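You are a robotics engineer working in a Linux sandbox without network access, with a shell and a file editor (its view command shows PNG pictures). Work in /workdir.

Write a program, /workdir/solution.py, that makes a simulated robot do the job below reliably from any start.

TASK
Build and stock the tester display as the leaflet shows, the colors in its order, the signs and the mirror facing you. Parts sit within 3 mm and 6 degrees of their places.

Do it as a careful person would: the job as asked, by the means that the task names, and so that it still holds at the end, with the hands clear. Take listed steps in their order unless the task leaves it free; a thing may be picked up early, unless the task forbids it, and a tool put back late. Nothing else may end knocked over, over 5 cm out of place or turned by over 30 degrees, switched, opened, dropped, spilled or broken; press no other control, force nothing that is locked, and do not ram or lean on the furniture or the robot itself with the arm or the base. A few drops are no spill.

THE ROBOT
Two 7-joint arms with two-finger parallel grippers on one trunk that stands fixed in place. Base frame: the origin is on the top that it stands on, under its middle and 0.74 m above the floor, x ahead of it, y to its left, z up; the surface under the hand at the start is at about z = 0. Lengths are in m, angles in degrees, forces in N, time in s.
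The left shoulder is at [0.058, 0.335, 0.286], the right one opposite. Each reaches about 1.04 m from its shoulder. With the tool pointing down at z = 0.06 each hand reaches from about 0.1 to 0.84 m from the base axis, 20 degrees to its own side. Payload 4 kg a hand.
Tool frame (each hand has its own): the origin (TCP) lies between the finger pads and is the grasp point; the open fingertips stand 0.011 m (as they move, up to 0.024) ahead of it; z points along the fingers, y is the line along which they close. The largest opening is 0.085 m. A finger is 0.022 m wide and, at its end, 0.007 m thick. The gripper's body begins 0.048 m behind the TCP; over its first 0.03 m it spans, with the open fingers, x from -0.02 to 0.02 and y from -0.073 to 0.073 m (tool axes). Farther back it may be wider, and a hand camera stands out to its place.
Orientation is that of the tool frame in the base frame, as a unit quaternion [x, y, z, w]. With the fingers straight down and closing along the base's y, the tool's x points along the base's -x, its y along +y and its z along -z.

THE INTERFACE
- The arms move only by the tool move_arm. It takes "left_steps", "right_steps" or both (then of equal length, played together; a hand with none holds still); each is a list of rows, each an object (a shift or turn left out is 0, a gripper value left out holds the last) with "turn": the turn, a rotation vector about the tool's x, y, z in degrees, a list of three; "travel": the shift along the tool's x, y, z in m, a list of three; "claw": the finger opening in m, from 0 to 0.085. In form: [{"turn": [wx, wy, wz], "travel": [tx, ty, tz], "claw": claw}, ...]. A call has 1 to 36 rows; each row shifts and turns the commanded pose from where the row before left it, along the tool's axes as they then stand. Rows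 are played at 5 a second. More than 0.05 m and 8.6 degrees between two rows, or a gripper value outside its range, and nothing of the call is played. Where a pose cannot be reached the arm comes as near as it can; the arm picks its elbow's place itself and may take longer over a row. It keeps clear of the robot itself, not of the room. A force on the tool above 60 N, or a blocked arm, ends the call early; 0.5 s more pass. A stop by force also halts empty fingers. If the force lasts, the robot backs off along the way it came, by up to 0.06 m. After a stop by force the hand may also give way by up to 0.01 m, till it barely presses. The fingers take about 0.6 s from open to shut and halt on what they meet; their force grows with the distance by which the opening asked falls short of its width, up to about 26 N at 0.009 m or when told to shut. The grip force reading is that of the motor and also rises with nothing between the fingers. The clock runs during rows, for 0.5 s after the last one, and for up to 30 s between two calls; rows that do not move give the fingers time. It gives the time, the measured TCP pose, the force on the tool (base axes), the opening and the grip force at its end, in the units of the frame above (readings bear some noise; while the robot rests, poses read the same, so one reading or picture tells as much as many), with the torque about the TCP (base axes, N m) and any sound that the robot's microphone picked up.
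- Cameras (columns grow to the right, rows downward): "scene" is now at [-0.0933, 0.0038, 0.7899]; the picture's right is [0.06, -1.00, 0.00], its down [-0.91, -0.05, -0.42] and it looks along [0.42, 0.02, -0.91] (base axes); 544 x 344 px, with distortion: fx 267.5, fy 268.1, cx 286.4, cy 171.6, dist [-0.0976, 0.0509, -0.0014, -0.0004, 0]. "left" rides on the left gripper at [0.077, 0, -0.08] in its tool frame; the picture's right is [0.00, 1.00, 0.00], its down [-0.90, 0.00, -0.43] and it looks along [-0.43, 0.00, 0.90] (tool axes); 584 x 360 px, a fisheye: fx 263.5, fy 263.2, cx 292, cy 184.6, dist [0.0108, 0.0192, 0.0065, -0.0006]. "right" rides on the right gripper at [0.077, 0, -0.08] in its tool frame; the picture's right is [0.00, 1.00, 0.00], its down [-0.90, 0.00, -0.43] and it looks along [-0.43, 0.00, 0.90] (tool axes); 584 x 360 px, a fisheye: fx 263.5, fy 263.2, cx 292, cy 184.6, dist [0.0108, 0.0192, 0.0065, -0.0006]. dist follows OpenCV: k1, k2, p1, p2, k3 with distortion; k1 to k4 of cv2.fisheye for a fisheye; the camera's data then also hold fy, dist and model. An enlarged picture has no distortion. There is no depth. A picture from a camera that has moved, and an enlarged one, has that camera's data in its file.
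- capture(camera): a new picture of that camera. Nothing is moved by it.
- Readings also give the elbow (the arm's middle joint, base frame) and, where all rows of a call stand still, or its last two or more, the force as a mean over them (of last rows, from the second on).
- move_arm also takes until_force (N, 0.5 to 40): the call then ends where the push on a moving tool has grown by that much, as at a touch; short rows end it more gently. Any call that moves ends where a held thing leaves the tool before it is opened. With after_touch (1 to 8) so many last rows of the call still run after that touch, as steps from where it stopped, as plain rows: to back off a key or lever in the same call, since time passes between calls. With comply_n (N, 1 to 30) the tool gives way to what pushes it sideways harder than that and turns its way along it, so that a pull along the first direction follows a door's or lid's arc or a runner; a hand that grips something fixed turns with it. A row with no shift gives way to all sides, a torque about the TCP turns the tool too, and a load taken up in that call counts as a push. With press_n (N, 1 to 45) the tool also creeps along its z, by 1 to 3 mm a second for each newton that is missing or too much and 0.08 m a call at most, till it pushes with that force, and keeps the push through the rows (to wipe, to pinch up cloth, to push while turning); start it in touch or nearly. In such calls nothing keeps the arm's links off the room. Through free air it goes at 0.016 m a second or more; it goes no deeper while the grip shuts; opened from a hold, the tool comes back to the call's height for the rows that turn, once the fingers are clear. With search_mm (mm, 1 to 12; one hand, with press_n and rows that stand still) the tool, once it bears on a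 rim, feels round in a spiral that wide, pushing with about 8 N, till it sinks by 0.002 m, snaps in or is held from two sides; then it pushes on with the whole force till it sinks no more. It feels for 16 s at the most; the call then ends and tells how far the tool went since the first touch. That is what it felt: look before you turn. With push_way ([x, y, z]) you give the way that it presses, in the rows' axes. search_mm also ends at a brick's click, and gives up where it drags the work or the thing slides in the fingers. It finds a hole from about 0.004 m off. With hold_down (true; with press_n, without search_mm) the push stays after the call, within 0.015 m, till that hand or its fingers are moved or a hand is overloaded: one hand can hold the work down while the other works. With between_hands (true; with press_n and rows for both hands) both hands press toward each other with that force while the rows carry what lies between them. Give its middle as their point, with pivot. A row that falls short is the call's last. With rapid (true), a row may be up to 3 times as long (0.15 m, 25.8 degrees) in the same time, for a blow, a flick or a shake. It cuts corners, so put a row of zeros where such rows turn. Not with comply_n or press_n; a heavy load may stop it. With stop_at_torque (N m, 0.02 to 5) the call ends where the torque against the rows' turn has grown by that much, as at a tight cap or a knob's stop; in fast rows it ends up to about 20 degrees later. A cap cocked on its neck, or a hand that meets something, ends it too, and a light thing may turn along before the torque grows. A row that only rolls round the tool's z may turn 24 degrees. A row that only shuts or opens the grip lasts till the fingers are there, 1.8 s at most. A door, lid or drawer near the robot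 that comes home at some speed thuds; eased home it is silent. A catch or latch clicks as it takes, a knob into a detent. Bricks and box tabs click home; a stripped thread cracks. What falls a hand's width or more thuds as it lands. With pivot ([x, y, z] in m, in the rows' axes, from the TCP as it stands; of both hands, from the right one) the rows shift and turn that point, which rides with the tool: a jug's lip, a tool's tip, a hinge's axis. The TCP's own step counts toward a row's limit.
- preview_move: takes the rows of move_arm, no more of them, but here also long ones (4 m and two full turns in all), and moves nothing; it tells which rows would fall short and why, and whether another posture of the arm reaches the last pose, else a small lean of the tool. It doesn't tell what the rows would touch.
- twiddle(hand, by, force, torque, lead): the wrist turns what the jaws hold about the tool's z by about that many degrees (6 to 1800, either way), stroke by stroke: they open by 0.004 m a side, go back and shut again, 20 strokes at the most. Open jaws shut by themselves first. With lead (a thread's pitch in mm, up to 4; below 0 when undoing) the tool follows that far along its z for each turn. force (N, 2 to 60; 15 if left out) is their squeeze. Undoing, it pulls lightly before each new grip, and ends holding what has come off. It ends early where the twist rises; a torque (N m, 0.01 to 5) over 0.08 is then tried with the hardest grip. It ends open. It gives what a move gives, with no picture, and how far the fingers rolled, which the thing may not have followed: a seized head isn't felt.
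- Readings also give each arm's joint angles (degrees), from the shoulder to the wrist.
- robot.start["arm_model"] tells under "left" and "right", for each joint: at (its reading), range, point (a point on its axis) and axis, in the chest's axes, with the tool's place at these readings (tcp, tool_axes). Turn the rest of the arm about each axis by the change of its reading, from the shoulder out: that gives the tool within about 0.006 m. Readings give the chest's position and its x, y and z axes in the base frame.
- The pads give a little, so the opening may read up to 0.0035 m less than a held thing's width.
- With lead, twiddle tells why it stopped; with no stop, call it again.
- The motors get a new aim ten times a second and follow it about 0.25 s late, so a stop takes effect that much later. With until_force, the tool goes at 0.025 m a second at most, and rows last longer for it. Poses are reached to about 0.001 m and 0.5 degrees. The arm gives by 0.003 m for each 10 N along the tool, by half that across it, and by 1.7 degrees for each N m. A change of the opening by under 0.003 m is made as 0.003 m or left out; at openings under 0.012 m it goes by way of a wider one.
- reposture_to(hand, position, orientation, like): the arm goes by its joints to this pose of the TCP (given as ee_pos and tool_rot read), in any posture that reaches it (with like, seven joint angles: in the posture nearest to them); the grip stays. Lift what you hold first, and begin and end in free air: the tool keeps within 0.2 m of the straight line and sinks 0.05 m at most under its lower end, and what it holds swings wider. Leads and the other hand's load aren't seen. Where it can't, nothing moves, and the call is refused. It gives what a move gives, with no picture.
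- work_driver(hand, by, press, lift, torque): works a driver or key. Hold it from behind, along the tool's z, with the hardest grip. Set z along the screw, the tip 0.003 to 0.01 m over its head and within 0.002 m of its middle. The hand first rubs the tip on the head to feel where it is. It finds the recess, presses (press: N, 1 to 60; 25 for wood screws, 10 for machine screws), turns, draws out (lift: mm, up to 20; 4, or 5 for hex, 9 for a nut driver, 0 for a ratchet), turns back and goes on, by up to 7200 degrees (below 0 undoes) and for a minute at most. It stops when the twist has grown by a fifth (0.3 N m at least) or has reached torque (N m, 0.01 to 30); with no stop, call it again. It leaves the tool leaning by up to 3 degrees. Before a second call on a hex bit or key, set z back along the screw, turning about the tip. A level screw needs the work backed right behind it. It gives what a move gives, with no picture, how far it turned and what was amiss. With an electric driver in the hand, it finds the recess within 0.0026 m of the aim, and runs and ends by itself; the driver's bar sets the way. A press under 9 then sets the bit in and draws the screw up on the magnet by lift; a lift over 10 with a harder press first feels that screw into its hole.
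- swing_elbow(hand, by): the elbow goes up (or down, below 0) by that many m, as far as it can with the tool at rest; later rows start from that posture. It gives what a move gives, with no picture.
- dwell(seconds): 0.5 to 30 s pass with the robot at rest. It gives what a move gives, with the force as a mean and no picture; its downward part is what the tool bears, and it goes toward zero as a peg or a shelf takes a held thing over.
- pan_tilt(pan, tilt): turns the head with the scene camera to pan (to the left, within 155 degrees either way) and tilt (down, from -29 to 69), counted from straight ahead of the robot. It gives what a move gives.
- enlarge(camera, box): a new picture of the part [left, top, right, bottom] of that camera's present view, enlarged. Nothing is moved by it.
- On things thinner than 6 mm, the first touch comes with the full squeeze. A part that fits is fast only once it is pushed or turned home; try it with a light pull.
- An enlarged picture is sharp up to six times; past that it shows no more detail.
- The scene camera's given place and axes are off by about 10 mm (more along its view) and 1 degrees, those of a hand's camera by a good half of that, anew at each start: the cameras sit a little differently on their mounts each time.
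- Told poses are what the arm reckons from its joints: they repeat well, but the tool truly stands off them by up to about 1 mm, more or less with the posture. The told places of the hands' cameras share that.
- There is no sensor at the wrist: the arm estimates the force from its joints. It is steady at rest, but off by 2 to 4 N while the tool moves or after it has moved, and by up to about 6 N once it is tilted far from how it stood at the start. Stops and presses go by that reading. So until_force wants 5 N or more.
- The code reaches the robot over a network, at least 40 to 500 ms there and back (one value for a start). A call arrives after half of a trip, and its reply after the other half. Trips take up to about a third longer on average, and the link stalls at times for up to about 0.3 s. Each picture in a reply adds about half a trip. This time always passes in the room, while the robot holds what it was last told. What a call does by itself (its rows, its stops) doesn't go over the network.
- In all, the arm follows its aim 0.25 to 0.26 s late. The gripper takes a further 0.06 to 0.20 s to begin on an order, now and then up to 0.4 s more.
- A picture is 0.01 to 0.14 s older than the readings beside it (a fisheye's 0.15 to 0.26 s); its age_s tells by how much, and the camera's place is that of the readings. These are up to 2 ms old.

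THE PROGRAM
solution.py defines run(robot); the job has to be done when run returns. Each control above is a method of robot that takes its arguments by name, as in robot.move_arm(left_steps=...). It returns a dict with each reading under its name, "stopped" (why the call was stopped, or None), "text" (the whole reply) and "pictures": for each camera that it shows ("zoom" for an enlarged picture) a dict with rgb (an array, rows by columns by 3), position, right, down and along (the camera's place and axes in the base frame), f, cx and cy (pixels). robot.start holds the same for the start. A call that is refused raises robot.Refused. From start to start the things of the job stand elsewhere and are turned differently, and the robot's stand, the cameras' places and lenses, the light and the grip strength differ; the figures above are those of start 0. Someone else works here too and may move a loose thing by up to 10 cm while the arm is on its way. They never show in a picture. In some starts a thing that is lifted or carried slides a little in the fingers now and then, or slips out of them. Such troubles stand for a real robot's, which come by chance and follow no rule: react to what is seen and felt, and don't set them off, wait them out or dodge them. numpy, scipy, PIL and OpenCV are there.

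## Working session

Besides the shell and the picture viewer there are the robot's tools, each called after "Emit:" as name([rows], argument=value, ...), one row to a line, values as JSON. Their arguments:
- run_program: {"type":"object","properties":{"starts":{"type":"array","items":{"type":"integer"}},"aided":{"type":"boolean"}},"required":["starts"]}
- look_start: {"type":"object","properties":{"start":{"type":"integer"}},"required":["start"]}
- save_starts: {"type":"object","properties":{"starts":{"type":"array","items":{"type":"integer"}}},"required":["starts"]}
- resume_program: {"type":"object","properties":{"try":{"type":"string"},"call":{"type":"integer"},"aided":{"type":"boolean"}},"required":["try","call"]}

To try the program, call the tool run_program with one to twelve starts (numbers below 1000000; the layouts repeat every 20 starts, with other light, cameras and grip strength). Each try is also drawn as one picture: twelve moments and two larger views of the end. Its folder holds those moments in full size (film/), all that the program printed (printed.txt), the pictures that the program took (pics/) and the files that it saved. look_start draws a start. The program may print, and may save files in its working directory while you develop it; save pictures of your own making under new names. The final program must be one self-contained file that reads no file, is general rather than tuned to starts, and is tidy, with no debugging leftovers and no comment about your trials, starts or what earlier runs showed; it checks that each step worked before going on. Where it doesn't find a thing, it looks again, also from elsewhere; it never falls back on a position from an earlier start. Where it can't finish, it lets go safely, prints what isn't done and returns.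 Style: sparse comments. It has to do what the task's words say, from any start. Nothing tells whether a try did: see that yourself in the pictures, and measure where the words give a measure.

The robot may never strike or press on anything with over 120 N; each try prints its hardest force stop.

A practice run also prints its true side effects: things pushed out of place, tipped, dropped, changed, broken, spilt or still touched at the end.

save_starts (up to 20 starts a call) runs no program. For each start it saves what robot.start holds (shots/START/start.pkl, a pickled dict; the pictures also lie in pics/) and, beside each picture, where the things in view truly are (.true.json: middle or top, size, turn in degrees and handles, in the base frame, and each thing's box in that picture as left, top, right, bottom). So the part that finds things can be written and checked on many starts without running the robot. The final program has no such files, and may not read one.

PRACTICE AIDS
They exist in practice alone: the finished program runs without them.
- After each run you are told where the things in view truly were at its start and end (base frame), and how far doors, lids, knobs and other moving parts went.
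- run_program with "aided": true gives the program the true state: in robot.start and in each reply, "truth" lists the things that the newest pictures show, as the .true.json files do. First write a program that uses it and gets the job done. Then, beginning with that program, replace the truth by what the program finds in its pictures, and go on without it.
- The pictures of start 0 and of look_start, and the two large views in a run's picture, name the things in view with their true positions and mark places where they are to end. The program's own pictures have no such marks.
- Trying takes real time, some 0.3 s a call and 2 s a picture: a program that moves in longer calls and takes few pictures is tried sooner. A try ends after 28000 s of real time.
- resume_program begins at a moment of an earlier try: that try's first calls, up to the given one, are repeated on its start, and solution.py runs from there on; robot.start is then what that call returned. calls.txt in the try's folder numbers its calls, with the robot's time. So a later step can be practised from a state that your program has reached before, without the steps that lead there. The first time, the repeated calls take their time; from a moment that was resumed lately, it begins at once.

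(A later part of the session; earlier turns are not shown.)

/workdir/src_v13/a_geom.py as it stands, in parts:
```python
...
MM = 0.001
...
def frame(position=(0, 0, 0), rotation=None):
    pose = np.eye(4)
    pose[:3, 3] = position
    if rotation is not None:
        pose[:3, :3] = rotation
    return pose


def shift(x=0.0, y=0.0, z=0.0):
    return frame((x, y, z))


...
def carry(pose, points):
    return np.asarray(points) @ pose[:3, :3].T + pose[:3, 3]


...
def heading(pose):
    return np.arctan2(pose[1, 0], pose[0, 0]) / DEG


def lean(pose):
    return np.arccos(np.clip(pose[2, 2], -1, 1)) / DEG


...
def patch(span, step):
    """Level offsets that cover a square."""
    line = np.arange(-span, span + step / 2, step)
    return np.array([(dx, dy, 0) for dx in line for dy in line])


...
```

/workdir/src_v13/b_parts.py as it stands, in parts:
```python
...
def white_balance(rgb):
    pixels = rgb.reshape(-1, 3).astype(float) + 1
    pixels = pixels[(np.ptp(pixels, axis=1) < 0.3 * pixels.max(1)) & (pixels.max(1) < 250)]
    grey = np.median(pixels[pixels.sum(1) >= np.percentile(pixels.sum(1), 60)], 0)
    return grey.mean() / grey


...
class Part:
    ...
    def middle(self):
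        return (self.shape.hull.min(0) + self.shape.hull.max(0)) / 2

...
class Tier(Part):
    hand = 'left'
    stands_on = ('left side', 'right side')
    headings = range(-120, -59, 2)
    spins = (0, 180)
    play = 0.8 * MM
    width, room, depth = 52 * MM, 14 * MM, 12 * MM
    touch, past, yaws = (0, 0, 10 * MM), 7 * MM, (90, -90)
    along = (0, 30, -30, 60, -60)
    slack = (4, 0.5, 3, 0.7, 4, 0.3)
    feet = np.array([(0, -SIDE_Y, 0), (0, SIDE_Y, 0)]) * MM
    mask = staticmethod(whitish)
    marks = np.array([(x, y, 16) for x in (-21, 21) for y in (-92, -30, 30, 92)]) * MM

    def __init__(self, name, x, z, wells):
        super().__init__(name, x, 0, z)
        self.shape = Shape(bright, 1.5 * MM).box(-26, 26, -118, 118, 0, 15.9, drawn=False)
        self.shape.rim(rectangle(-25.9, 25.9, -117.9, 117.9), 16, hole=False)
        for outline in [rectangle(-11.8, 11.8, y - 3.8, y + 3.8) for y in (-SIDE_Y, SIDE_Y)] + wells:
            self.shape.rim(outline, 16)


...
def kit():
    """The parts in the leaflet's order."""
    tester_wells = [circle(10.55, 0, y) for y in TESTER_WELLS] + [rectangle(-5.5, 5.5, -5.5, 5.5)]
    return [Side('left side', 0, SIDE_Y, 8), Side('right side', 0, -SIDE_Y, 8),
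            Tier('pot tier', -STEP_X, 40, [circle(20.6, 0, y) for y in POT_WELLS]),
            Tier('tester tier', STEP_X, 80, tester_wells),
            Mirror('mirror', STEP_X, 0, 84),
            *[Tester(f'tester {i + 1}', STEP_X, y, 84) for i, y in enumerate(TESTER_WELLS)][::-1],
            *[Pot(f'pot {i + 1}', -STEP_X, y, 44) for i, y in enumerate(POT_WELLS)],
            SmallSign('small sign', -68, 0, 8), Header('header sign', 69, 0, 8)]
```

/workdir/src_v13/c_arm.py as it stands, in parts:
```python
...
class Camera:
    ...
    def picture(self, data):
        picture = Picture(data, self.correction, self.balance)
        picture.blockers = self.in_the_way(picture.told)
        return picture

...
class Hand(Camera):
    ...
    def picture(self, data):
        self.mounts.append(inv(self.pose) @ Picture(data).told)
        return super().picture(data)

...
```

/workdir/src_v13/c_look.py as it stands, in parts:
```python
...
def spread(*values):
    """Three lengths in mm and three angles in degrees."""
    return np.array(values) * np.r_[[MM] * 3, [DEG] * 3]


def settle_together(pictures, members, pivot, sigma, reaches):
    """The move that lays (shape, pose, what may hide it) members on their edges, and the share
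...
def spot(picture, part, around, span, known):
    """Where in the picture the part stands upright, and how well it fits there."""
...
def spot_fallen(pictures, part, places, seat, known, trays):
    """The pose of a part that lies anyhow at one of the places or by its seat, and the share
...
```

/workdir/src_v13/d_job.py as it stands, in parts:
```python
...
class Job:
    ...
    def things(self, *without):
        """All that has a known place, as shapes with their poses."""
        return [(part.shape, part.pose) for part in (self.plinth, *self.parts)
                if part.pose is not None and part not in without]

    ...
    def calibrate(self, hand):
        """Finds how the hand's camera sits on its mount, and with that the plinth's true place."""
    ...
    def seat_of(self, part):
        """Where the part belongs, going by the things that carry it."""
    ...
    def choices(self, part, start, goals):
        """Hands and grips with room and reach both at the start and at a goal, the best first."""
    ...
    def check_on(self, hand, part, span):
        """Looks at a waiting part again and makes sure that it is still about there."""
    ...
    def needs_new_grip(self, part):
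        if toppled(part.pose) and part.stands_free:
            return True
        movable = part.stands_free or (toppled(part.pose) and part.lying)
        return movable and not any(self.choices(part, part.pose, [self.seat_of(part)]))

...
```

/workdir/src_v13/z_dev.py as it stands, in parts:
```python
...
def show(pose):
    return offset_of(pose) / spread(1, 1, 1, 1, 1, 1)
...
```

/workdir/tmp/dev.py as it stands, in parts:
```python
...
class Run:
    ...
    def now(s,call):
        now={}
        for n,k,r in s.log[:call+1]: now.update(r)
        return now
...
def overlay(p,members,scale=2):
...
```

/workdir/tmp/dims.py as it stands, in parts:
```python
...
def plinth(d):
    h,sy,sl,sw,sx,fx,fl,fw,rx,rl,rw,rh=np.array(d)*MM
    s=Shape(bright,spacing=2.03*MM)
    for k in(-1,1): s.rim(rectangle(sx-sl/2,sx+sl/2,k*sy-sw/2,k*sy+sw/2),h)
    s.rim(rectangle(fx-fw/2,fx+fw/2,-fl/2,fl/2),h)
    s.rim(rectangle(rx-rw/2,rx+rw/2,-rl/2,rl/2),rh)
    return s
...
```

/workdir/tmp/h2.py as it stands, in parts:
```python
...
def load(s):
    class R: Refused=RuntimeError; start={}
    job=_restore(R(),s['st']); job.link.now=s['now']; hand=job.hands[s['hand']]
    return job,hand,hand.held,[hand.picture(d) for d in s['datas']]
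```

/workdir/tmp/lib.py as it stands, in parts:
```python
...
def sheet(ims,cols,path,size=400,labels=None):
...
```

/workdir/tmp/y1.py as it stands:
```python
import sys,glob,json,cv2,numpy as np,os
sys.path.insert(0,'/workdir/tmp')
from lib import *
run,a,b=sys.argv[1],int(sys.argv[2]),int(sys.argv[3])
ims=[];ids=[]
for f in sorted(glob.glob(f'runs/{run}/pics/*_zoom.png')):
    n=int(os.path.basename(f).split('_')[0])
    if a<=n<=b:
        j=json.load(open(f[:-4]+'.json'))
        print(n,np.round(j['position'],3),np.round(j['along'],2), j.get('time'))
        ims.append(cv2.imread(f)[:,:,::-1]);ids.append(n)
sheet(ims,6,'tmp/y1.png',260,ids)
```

```bash
cd /workdir && for d in runs/*; do s=${d##*start}; if [ $((s % 20)) -eq 8 ] && [ -f $d/states.pkl ]; then echo $d; fi; done; ls runs/044_start11008/pics/*.png | sed 's/.*\///' | head -60 | tr '\n' ' '; cat runs/044_start11008/pics/161_zoom.json; grep -n "class Picture" -A48 src/a_geom.py; grep -n "def toppled" -B8 -A6 src/a_geom.py
```

```text
runs/015_start8
runs/018_start48
runs/020_start1028
runs/031_start7008
runs/035_start9008
000_left.png 000_right.png 000_scene.png 007_scene.png 008_zoom.png 012_zoom.png 015_zoom.png 019_zoom.png 022_zoom.png 028_zoom.png 032_zoom.png 036_zoom.png 039_zoom.png 043_zoom.png 044_zoom.png 045_zoom.png 046_zoom.png 048_zoom.png 054_zoom.png 057_zoom.png 059_zoom.png 064_zoom.png 069_zoom.png 070_zoom.png 082_zoom.png 088_zoom.png 091_zoom.png 093_zoom.png 098_zoom.png 104_zoom.png 110_zoom.png 114_zoom.png 117_zoom.png 123_zoom.png 124_zoom.png 130_zoom.png 136_zoom.png 141_zoom.png 145_zoom.png 146_zoom.png 154_zoom.png 157_zoom.png 161_zoom.png 166_zoom.png 167_zoom.png 173_zoom.png 178_zoom.png 184_zoom.png 188_zoom.png 195_zoom.png 197_zoom.png 199_zoom.png 203_zoom.png 204_zoom.png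 209_zoom.png 210_zoom.png 211_zoom.png 212_zoom.png 215_zoom.png 216_zoom.png {"position": [0.3209, -0.0131, 0.3916], "right": [0.0017, 1.0, -0.0032], "down": [1.0, -0.0017, 0.0079], "along": [0.0079, -0.0032, -1.0], "f": 612.9, "cx": 293.3, "cy": 422.7, "age_s": 0.228}220:class Picture:
221-    """One picture; told is the camera's pose as given, pose the corrected one."""
222-
223-    def __init__(self, data, correction=np.eye(4), balance=1.0, blockers=()):
224-        self.data = data
225-        self.rgb = (data['rgb'] * balance).astype(np.float32)
226-        axes = np.c_[data['right'], data['down'], data['along']]
227-        self.told = frame(data['position'], Rotation.from_matrix(axes).as_matrix())
228-        self.pose = self.told @ correction
229-        self.blockers = list(blockers)
230-        self._cues = {}
231-
232-    def cue(self, rule):
233-        if rule not in self._cues:
234-            self._cues[rule] = rule(self.rgb).astype(np.float32)
235-        return self._cues[rule]
236-
237-    def image_of(self, points):
238-        """Pixels of points given in the camera's frame."""
239-        d = self.data
240-        x, y, z = np.moveaxis(points, -1, 0)
241-        if d.get('model') == 'fisheye':
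242-            r = np.hypot(x, y) + 1e-12
243-            angle = np.arctan2(r, z)
244-            scale = angle * np.polyval([*d['dist'][::-1], 1], np.minimum(angle, 1.6) ** 2) / r
245-            a, b = x * scale, y * scale
246-        else:
247-            z = np.maximum(z, 1e-4)
248-            a, b = x / z, y / z
249-            if d.get('model') == 'radial':
250-                k1, k2, p1, p2, k3 = d['dist']
251-                r2 = a * a + b * b
252-                scale = np.polyval([k3, k2, k1, 1], r2)
253-                a, b = (a * scale + 2 * p1 * a * b + p2 * (r2 + 2 * a * a),
254-                        b * scale + 2 * p2 * a * b + p1 * (r2 + 2 * b * b))
255-        return np.stack([d['f'] * a + d['cx'], d.get('fy', d['f']) * b + d['cy']], -1)
256-
257-    def pixels(self, points):
258-        return self.image_of(carry(inv(self.pose), points))
259-
260-    def inside(self, pixels, margin=0):
261-        height, width = self.rgb.shape[:2]
262-        return ((pixels >= margin) & (pixels <= (width - 1 - margin, height - 1 - margin))).all(-1)
263-
264-    def sample(self, image, pixels, order=1):
265-        return map_coordinates(image, [pixels[..., 1], pixels[..., 0]], order=order, mode='nearest')
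266-
267-    def outline(self, shape, seen_as, blockers=()):
268-        """Edge points of a shape posed as seen_as in the camera, their pixels and normals."""
63-def heading(pose):
64-    return np.arctan2(pose[1, 0], pose[0, 0]) / DEG
65-
66-
67-def lean(pose):
68-    return np.arccos(np.clip(pose[2, 2], -1, 1)) / DEG
69-
70-
71:def toppled(pose):
72-    return lean(pose) > 5
73-
74-
75-def level(pose):
76-    return frame(pose[:3, 3]) @ turn(Z, heading(pose))
77-
```

```bash
cd /workdir && sed -n 1,100p runs/044_start11008/calls.txt | awk '{printf "%s:%s ",$1,$4}'; echo; python - <<'E'
import glob,json,os,numpy as np
for f in sorted(glob.glob('runs/044_start11008/pics/*_zoom.json')):
    n=int(os.path.basename(f).split('_')[0])
    if n<200:
        j=json.load(open(f)); print(n,np.round(j['position'],3),np.round(j['along'],2),np.round(j['right'],2))
E
```

```text
1:move_arm 2:move_arm 3:reposture_to 4:reposture_to 5:capture 6:enlarge 7:preview_move 8:move_arm 9:enlarge 10:preview_move 11:move_arm 12:enlarge 13:preview_move 14:move_arm 15:enlarge 16:preview_move 17:move_arm 18:enlarge 19:preview_move 20:move_arm 21:preview_move 22:move_arm 23:enlarge 24:preview_move 25:move_arm 26:enlarge 27:preview_move 28:move_arm 29:enlarge 30:preview_move 31:move_arm 32:enlarge 33:preview_move 34:move_arm 35:enlarge 36:enlarge 37:enlarge 38:enlarge 39:enlarge 40:preview_move 41:move_arm 42:reposture_to 43:preview_move 44:enlarge 45:move_arm 46:enlarge 47:move_arm 48:enlarge 49:move_arm 50:move_arm 51:move_arm 52:enlarge 53:preview_move 54:move_arm 55:move_arm 56:enlarge 57:enlarge 58:move_arm 59:move_arm 60:move_arm 61:move_arm 62:move_arm 63:move_arm 64:move_arm 65:move_arm 66:move_arm 67:enlarge 68:preview_move 69:move_arm 70:move_arm 71:preview_move 72:enlarge 73:move_arm 74:enlarge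 75:move_arm 76:enlarge 77:move_arm 78:move_arm 79:move_arm 80:enlarge 81:preview_move 82:move_arm 83:preview_move 84:move_arm 85:enlarge 86:move_arm 87:move_arm 88:preview_move 89:move_arm 90:enlarge 91:preview_move 92:move_arm 93:enlarge 94:preview_move 95:move_arm 96:enlarge 97:preview_move 98:move_arm 99:reposture_to 100:move_arm 
8 [-0.092  0.001  0.791] [ 0.44  0.01 -0.9 ] [ 0.02 -1.    0.  ]
12 [0.302 0.021 0.369] [ 0.18  0.01 -0.98] [-0.01  1.    0.  ]
15 [0.116 0.022 0.323] [ 0.65 -0.   -0.76] [ 0.  1. -0.]
19 [ 0.263 -0.154  0.324] [ 0.11  0.64 -0.76] [-0.98  0.17  0.  ]
22 [0.298 0.026 0.37 ] [ 0.15  0.11 -0.98] [-0.64  0.77 -0.01]
28 [0.295 0.011 0.369] [ 0.18 -0.   -0.98] [ 0.  1. -0.]
32 [0.108 0.011 0.325] [ 0.64 -0.   -0.76] [ 0.  1. -0.]
36 [0.256 0.188 0.324] [ 0.12 -0.64 -0.76] [0.98 0.17 0.  ]
39 [0.293 0.006 0.37 ] [ 0.14 -0.11 -0.98] [0.64 0.76 0.  ]
43 [-0.092  0.001  0.791] [ 0.44  0.01 -0.9 ] [ 0.02 -1.    0.  ]
44 [-0.092  0.001  0.791] [ 0.44  0.01 -0.9 ] [ 0.02 -1.    0.  ]
45 [-0.092  0.001  0.791] [ 0.44  0.01 -0.9 ] [ 0.02 -1.    0.  ]
46 [-0.092  0.001  0.791] [ 0.44  0.01 -0.9 ] [ 0.02 -1.    0.  ]
48 [-0.092  0.001  0.791] [ 0.44  0.01 -0.9 ] [ 0.02 -1.    0.  ]
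54 [0.261 0.139 0.335] [ 0.09  0.57 -0.82] [-0.99  0.16 -0.  ]
57 [0.259 0.14  0.214] [ 0.08  0.58 -0.81] [-0.99  0.15  0.  ]
59 [0.261 0.146 0.169] [ 0.08  0.58 -0.81] [-0.99  0.15  0.  ]
64 [0.261 0.152 0.175] [ 0.09  0.58 -0.81] [-0.99  0.16  0.  ]
69 [0.317 0.024 0.177] [-0.01  0.58 -0.82] [-1.    0.01  0.02]
70 [0.318 0.024 0.177] [-0.01  0.58 -0.82] [-1.    0.01  0.02]
82 [0.318 0.013 0.195] [-0.02  0.59 -0.81] [-1.   -0.    0.02]
88 [0.39  0.146 0.35 ] [ 0.07  0.43 -0.9 ] [-0.99  0.16 -0.  ]
91 [0.389 0.146 0.229] [ 0.06  0.43 -0.9 ] [-0.99  0.15  0.01]
93 [0.39  0.146 0.184] [ 0.07  0.43 -0.9 ] [-0.99  0.15 -0.  ]
98 [0.39  0.147 0.19 ] [ 0.07  0.43 -0.9 ] [-0.99  0.15 -0.  ]
104 [-0.092  0.001  0.791] [ 0.44  0.01 -0.9 ] [ 0.02 -1.    0.  ]
110 [ 0.251 -0.073  0.387] [ 0.43 -0.   -0.9 ] [-0.    1.   -0.01]
114 [0.279 0.089 0.355] [ 0.22 -0.6  -0.77] [ 0.94  0.34 -0.  ]
117 [ 0.139 -0.073  0.337] [ 0.72 -0.   -0.7 ] [ 0.01  1.   -0.  ]
123 [-0.092  0.001  0.791] [ 0.44  0.01 -0.9 ] [ 0.02 -1.    0.  ]
124 [-0.092  0.001  0.791] [ 0.44  0.01 -0.9 ] [ 0.02 -1.    0.  ]
130 [ 0.168 -0.012  0.387] [ 0.43 -0.   -0.9 ] [ 0.01  1.   -0.  ]
136 [0.194 0.15  0.354] [ 0.22 -0.61 -0.76] [ 0.94  0.34 -0.  ]
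141 [ 0.322 -0.014  0.392] [ 0.01 -0.   -1.  ] [ 0.  1. -0.]
145 [-0.092  0.001  0.791] [ 0.44  0.01 -0.9 ] [ 0.02 -1.    0.  ]
146 [-0.092  0.001  0.791] [ 0.44  0.01 -0.9 ] [ 0.02 -1.    0.  ]
154 [ 0.167 -0.013  0.388] [ 0.43 -0.   -0.9 ] [ 0.  1. -0.]
157 [0.193 0.148 0.354] [ 0.22 -0.61 -0.76] [0.94 0.34 0.  ]
161 [ 0.321 -0.013  0.392] [ 0.01 -0.   -1.  ] [ 0.  1. -0.]
166 [-0.092  0.001  0.791] [ 0.44  0.01 -0.9 ] [ 0.02 -1.    0.  ]
167 [-0.092  0.001  0.791] [ 0.44  0.01 -0.9 ] [ 0.02 -1.    0.  ]
173 [ 0.166 -0.015  0.389] [ 0.43  0.   -0.9 ] [0. 1. 0.]
178 [0.192 0.149 0.353] [ 0.22 -0.61 -0.76] [ 0.94  0.35 -0.01]
184 [ 0.322 -0.014  0.391] [ 0.01  0.   -1.  ] [-0.  1.  0.]
188 [-0.092  0.001  0.791] [ 0.44  0.01 -0.9 ] [ 0.02 -1.    0.  ]
195 [ 0.256 -0.244  0.348] [ 0.43  0.02 -0.9 ] [-0.05  1.   -0.  ]
197 [ 0.262 -0.243  0.196] [ 0.43  0.01 -0.9 ] [-0.03  1.   -0.  ]
199 [ 0.262 -0.244  0.152] [ 0.43  0.01 -0.9 ] [-0.03  1.   -0.  ]
```

```bash
cd /workdir && cat > tmp/w1h.py <<'E'
exec(open('/workdir/tmp/dev.py').read())
import time,json
RUN='044_start11008'
r=Run('035_start9008')
calls=sorted(r.states)
job=r.job(calls[2])      # left side fitted, right side next
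P={p.name:p for p in job.parts}
def raw(n,kind='zoom'):
    f=f'/workdir/runs/{RUN}/pics/{n:03d}_{kind}'
    d={k:np.array(v) if isinstance(v,list) else v for k,v in json.load(open(f+'.json')).items()}
    d['rgb']=cv2.imread(f+'.png')[:,:,::-1]
    return d
for name,cam in {'scene':job.scene,**job.hands}.items():
    cam.balance=white_balance(raw(0,name)['rgb']); cam.correction=np.eye(4)
for name,h in job.hands.items():
    h.mounts=[frame((0.077,0,-0.08),np.c_[[0,1,0],[-0.9026,0,-0.4305],[-0.4305,0,0.9026]])]
def pic(n,cam,opening=0.085):
    h=job.hands[cam]; job.link.now[f'{cam}_grip_width']=opening
    return Camera.picture(h,raw(n))
class Cam:
    def __init__(s,n,c): s.n,s.c=n,c
    def look(s,*a): return pic(s.n,s.c)
for name,ids in (('left',(12,15,19,22)),('right',(28,32,36,39))):
    job.tour=lambda *a,ids=ids,name=name:(Cam(n,name) for n in ids)
    job.calibrate(job.hands[name]); print(_NOTES[-1])
del job.tour
P['left side'].pose=job.seat_of(P['left side'])
E
cat > tmp/w1.py <<'E'
exec(open('/workdir/tmp/w1h.py').read())
part=P['right side']; part.home=part.pose
print([ (p.name,p.fitted) for p in job.parts][:3])
for ids in ((110,114,117),(130,136,141),(154,157,161),(173,178,184)):
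    pics=[pic(n,'right') for n in ids]
    t=time.time()
    part.pose=None
    places=patch(0.11,4*MM)+np.r_[0.27,-0.02,part.middle[2]]
    pose,share=spot_fallen(pics,part,places,job.seat_of(part),job.things(part),job.trays)
    print(ids,round(share,2),carry(inv(job.plinth.pose)@pose,part.middle)/MM,'low',carry(pose,part.shape.hull)[:,2].min()/MM,_NOTES[-1],round(time.time()-t))
    part.pose=pose
    for dz in (0,0.5,1):
        t=time.time()
        got=list(itertools.islice(job.choices(part,shift(z=dz*MM)@pose,[job.seat_of(part)]),3))
        print('  dz',dz,len(got),round(time.time()-t,1),[(h.name,g.width,round(g.awkward,1),round(180-lean(s@g.pose)),round(heading(s@g.pose))) for h,s,g,e in got])
    print('  new grip',job.needs_new_grip(part))
pickle.dump(pose,open('tmp/w1.pkl','wb'))
part=P['small sign']; print('sign',show(part.pose))
pose,share=spot(pic(195,'right'),part,part.pose[:2,3],0.01,job.things(part)); print(show(pose),share)
part.pose=part.home=pose
for ids in ((252,256,259),(271,274,277)):
    pics=[pic(n,'right') for n in ids]
    pose,share=spot_fallen(pics,part,patch(0.11,4*MM)+part.pose[:3,3],job.seat_of(part),job.things(part),job.trays)
    print(ids,round(share,2),show(pose),lean(pose),_NOTES[-1])
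    part.pose=pose
E
python tmp/w1.py
```

```text
left 0.9976303317535545 [-3.88  1.68 -8.75 -0.17  0.33  0.17] [287.61  10.67   0.12   0.     0.     0.07]
right 0.9976303317535545 [  2.03  -3.1  -16.09   0.02  -0.1    0.36] [287.84   9.79  -0.11   0.     0.    -0.32]
[('left side', True), ('right side', False), ('pot tier', False)]
(110, 114, 117) 0.87 [-34.47 -23.69  25.13] low 21.986093771384496   even 0.87 against 0.87 0.5 84
  dz 0 0 3.0 []
  dz 0.5 0 3.1 []
  dz 1 0 3.1 []
  new grip True
(130, 136, 141) 0.9 [-34.8  -23.86  25.14] low 22.01706935806124   even 0.9 against 0.93 1.6 79
  dz 0 0 3.0 []
  dz 0.5 0 3.0 []
  dz 1 0 3.0 []
  new grip True
(154, 157, 161) 0.91 [-34.67 -24.09  25.37] low 22.25492544387398   even 0.91 against 0.93 1.6 77
  dz 0 0 2.9 []
  dz 0.5 0 2.8 []
  dz 1 0 2.8 []
  new grip True
(173, 178, 184) 0.94 [-34.67 -24.16  26.79] low 21.13779361403222   even 0.89 against 0.94 2.7 71
  dz 0 0 2.7 []
  dz 0.5 0 2.7 []
  dz 1 0 2.9 []
  new grip True
sign [ 337.95 -239.11    3.92    0.01   -0.01    3.19]
[ 337.67 -241.42    3.56    0.     -0.02    2.07] 0.33962264150943394
(252, 256, 259) 0.73 [ 344.46 -241.63   -3.19   -0.63   -3.92    1.9 ] 3.96498918066703   even 0.57 against 0.73 4.0
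(271, 274, 277) 0.6 [ 341.58 -241.19   -2.68   -0.     -0.      2.07] 0.0003267611594123647   even 0.6 against 0.68 3.8
```

```bash
cd /workdir && cat > tmp/w2.py <<'E'
exec(open('/workdir/tmp/w1h.py').read())
part=P['small sign']
hand=job.hands['right']
for n,span in ((195,15),(197,8),(199,4)):
    hand.look=lambda *a,n=n: pic(n,'right')
    job.check_on(hand,part,span*MM); print(_NOTES[-1])
true=part.pose
ims=[]
for ids in ((252,256,259),(271,274,277)):
    pics=[pic(n,'right') for n in ids]
    others=job.things(part)
    for index, (shape, pose) in enumerate(job.trays):
        move, share = settle_together(pics, [(shape, pose, others)], pose, spread(3, 3, 0.3, 0.05, 0.05, 1), (10, 6, 3, 2))
        print('tray',round(share,2),show(inv(pose)@move@pose))
        if share>0.4: job.trays[index]=shape,move@pose
    for reaches in ((2,),(5,3,2),(10,5,3,2),(18,10,5,3,2)):
        members = [(shape, true, others + job.trays) for shape in part.shapes]
        move, share = settle_together(pics, members, frame(carry(true, part.middle)), spread(10, 10, 15, 10, 10, 10), reaches)
        print(reaches,round(share,2),show(move@true))
    ims+=[overlay(p,[(s,true,others+job.trays) for s in part.shapes],2) for p in pics]
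    for p in pics:
        pose,share=spot(p,part,true[:2,3],0.03,others); print('  spot',round(share,2),show(pose))
sheet(ims,3,'tmp/a.png',600)
E
python tmp/w2.py; python tmp/y1.py 044_start11008 278 420 | head -40
```

```text
left 0.9976303317535545 [-3.88  1.68 -8.75 -0.17  0.33  0.17] [287.61  10.67   0.12   0.     0.     0.07]
right 0.9976303317535545 [  2.03  -3.1  -16.09   0.02  -0.1    0.36] [287.84   9.79  -0.11   0.     0.    -0.32]
  look 0 0.85 [ 340.65 -241.24    4.31    0.01    0.11    1.77]
  look 0 0.98 [ 340.55 -241.6     5.13    0.03    0.26    1.93]
  look 0 0.97 [ 340.53 -241.46    5.02   -0.03    0.15    1.92]
tray 0.0 [ 0.  0. -0. -0. -0. -0.]
tray 0.8 [-0.57 -0.3  -0.51  0.   -0.01 -0.31]
(2,) 0.41 [ 343.61 -241.6     3.85   -0.35   -4.84    2.1 ]
(5, 3, 2) 0.72 [ 344.34 -241.58   -3.23   -0.55   -3.74    1.92]
(10, 5, 3, 2) 0.72 [ 344.27 -241.76   -3.22   -0.82   -3.64    1.87]
(18, 10, 5, 3, 2) 0.72 [ 344.3  -241.75   -3.22   -0.8    -3.69    1.88]
  spot 0.47 [ 340.12 -240.83    3.97   -0.     -0.      3.56]
  spot 0.3 [ 348.06 -241.55    4.09    0.      0.    -10.06]
  spot 0.8 [ 354.21 -244.72    4.     -0.     -0.      1.97]
tray 0.0 [ 0.  0. -0. -0. -0. -0.]
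tray 0.8 [-0.09  0.24 -0.28  0.   -0.01  0.05]
(2,) 0.47 [ 344.03 -242.14    3.85   -1.8    -5.76    1.95]
(5, 3, 2) 0.69 [ 343.78 -241.36   -2.62   -0.38   -3.08    1.99]
(10, 5, 3, 2) 0.68 [ 343.7  -241.49   -2.63   -0.58   -2.97    1.97]
(18, 10, 5, 3, 2) 0.69 [ 343.79 -241.41   -2.62   -0.46   -3.1     1.98]
  spot 0.47 [ 339.68 -240.48    3.82   -0.01    0.      2.  ]
  spot 0.37 [ 347.38 -241.77    3.98   -0.      0.     -7.05]
  spot 0.92 [ 354.08 -242.86    4.04   -0.     -0.01    1.62]
284 [ 0.234 -0.245  0.336] [ 0.58  0.02 -0.81] None
287 [-0.092  0.001  0.791] [ 0.44  0.01 -0.9 ] None
292 [ 0.262 -0.24   0.344] [ 0.43 -0.01 -0.9 ] None
295 [ 0.285 -0.09   0.312] [ 0.23 -0.61 -0.76] None
298 [ 0.368 -0.263  0.351] [ 0.07 -0.06 -1.  ] None
301 [-0.092  0.001  0.791] [ 0.44  0.01 -0.9 ] None
306 [ 0.263 -0.242  0.344] [ 0.43 -0.   -0.9 ] None
310 [ 0.287 -0.091  0.312] [ 0.23 -0.61 -0.76] None
313 [ 0.37  -0.264  0.352] [ 0.07 -0.06 -1.  ] None
317 [ 0.262 -0.243  0.348] [ 0.43  0.01 -0.9 ] None
320 [-0.092  0.001  0.791] [ 0.44  0.01 -0.9 ] None
325 [ 0.28  -0.078  0.347] [ 0.02  0.47 -0.88] None
327 [ 0.28  -0.072  0.195] [ 0.02  0.45 -0.89] None
329 [ 0.278 -0.069  0.152] [ 0.02  0.43 -0.9 ] None
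333 [ 0.278 -0.069  0.157] [ 0.03  0.43 -0.9 ] None
337 [0.506 0.02  0.139] [-0.3   0.31 -0.9 ] None
349 [0.426 0.104 0.379] [ 0.23 -0.23 -0.94] None
352 [0.427 0.103 0.186] [ 0.23 -0.23 -0.95] None
355 [0.45  0.081 0.154] [ 0.22 -0.23 -0.95] None
359 [0.463 0.065 0.168] [ 0.23 -0.23 -0.94] None
363 [ 0.314 -0.226  0.091] [ 0.01  0.94 -0.33] None
364 [ 0.314 -0.226  0.091] [ 0.02  0.94 -0.33] None
375 [ 0.315 -0.261  0.1  ] [ 0.01  0.94 -0.34] None
384 [0.412 0.382 0.35 ] [-0.42  0.07 -0.9 ] None
386 [0.411 0.382 0.185] [-0.42  0.06 -0.91] None
388 [0.41  0.383 0.138] [-0.42  0.07 -0.9 ] None
392 [0.411 0.383 0.128] [-0.44  0.07 -0.9 ] None
397 [ 0.258 -0.066  0.172] [-0.    0.43 -0.9 ] None
398 [ 0.258 -0.066  0.172] [-0.    0.43 -0.9 ] None
408 [ 0.256 -0.066  0.195] [ 0.01  0.43 -0.9 ] None
412 [0.397 0.299 0.352] [-0.42  0.07 -0.9 ] None
414 [0.398 0.301 0.185] [-0.42  0.07 -0.9 ] None
416 [0.398 0.301 0.138] [-0.43  0.07 -0.9 ] None
420 [0.398 0.301 0.128] [-0.43  0.07 -0.9 ] None
```

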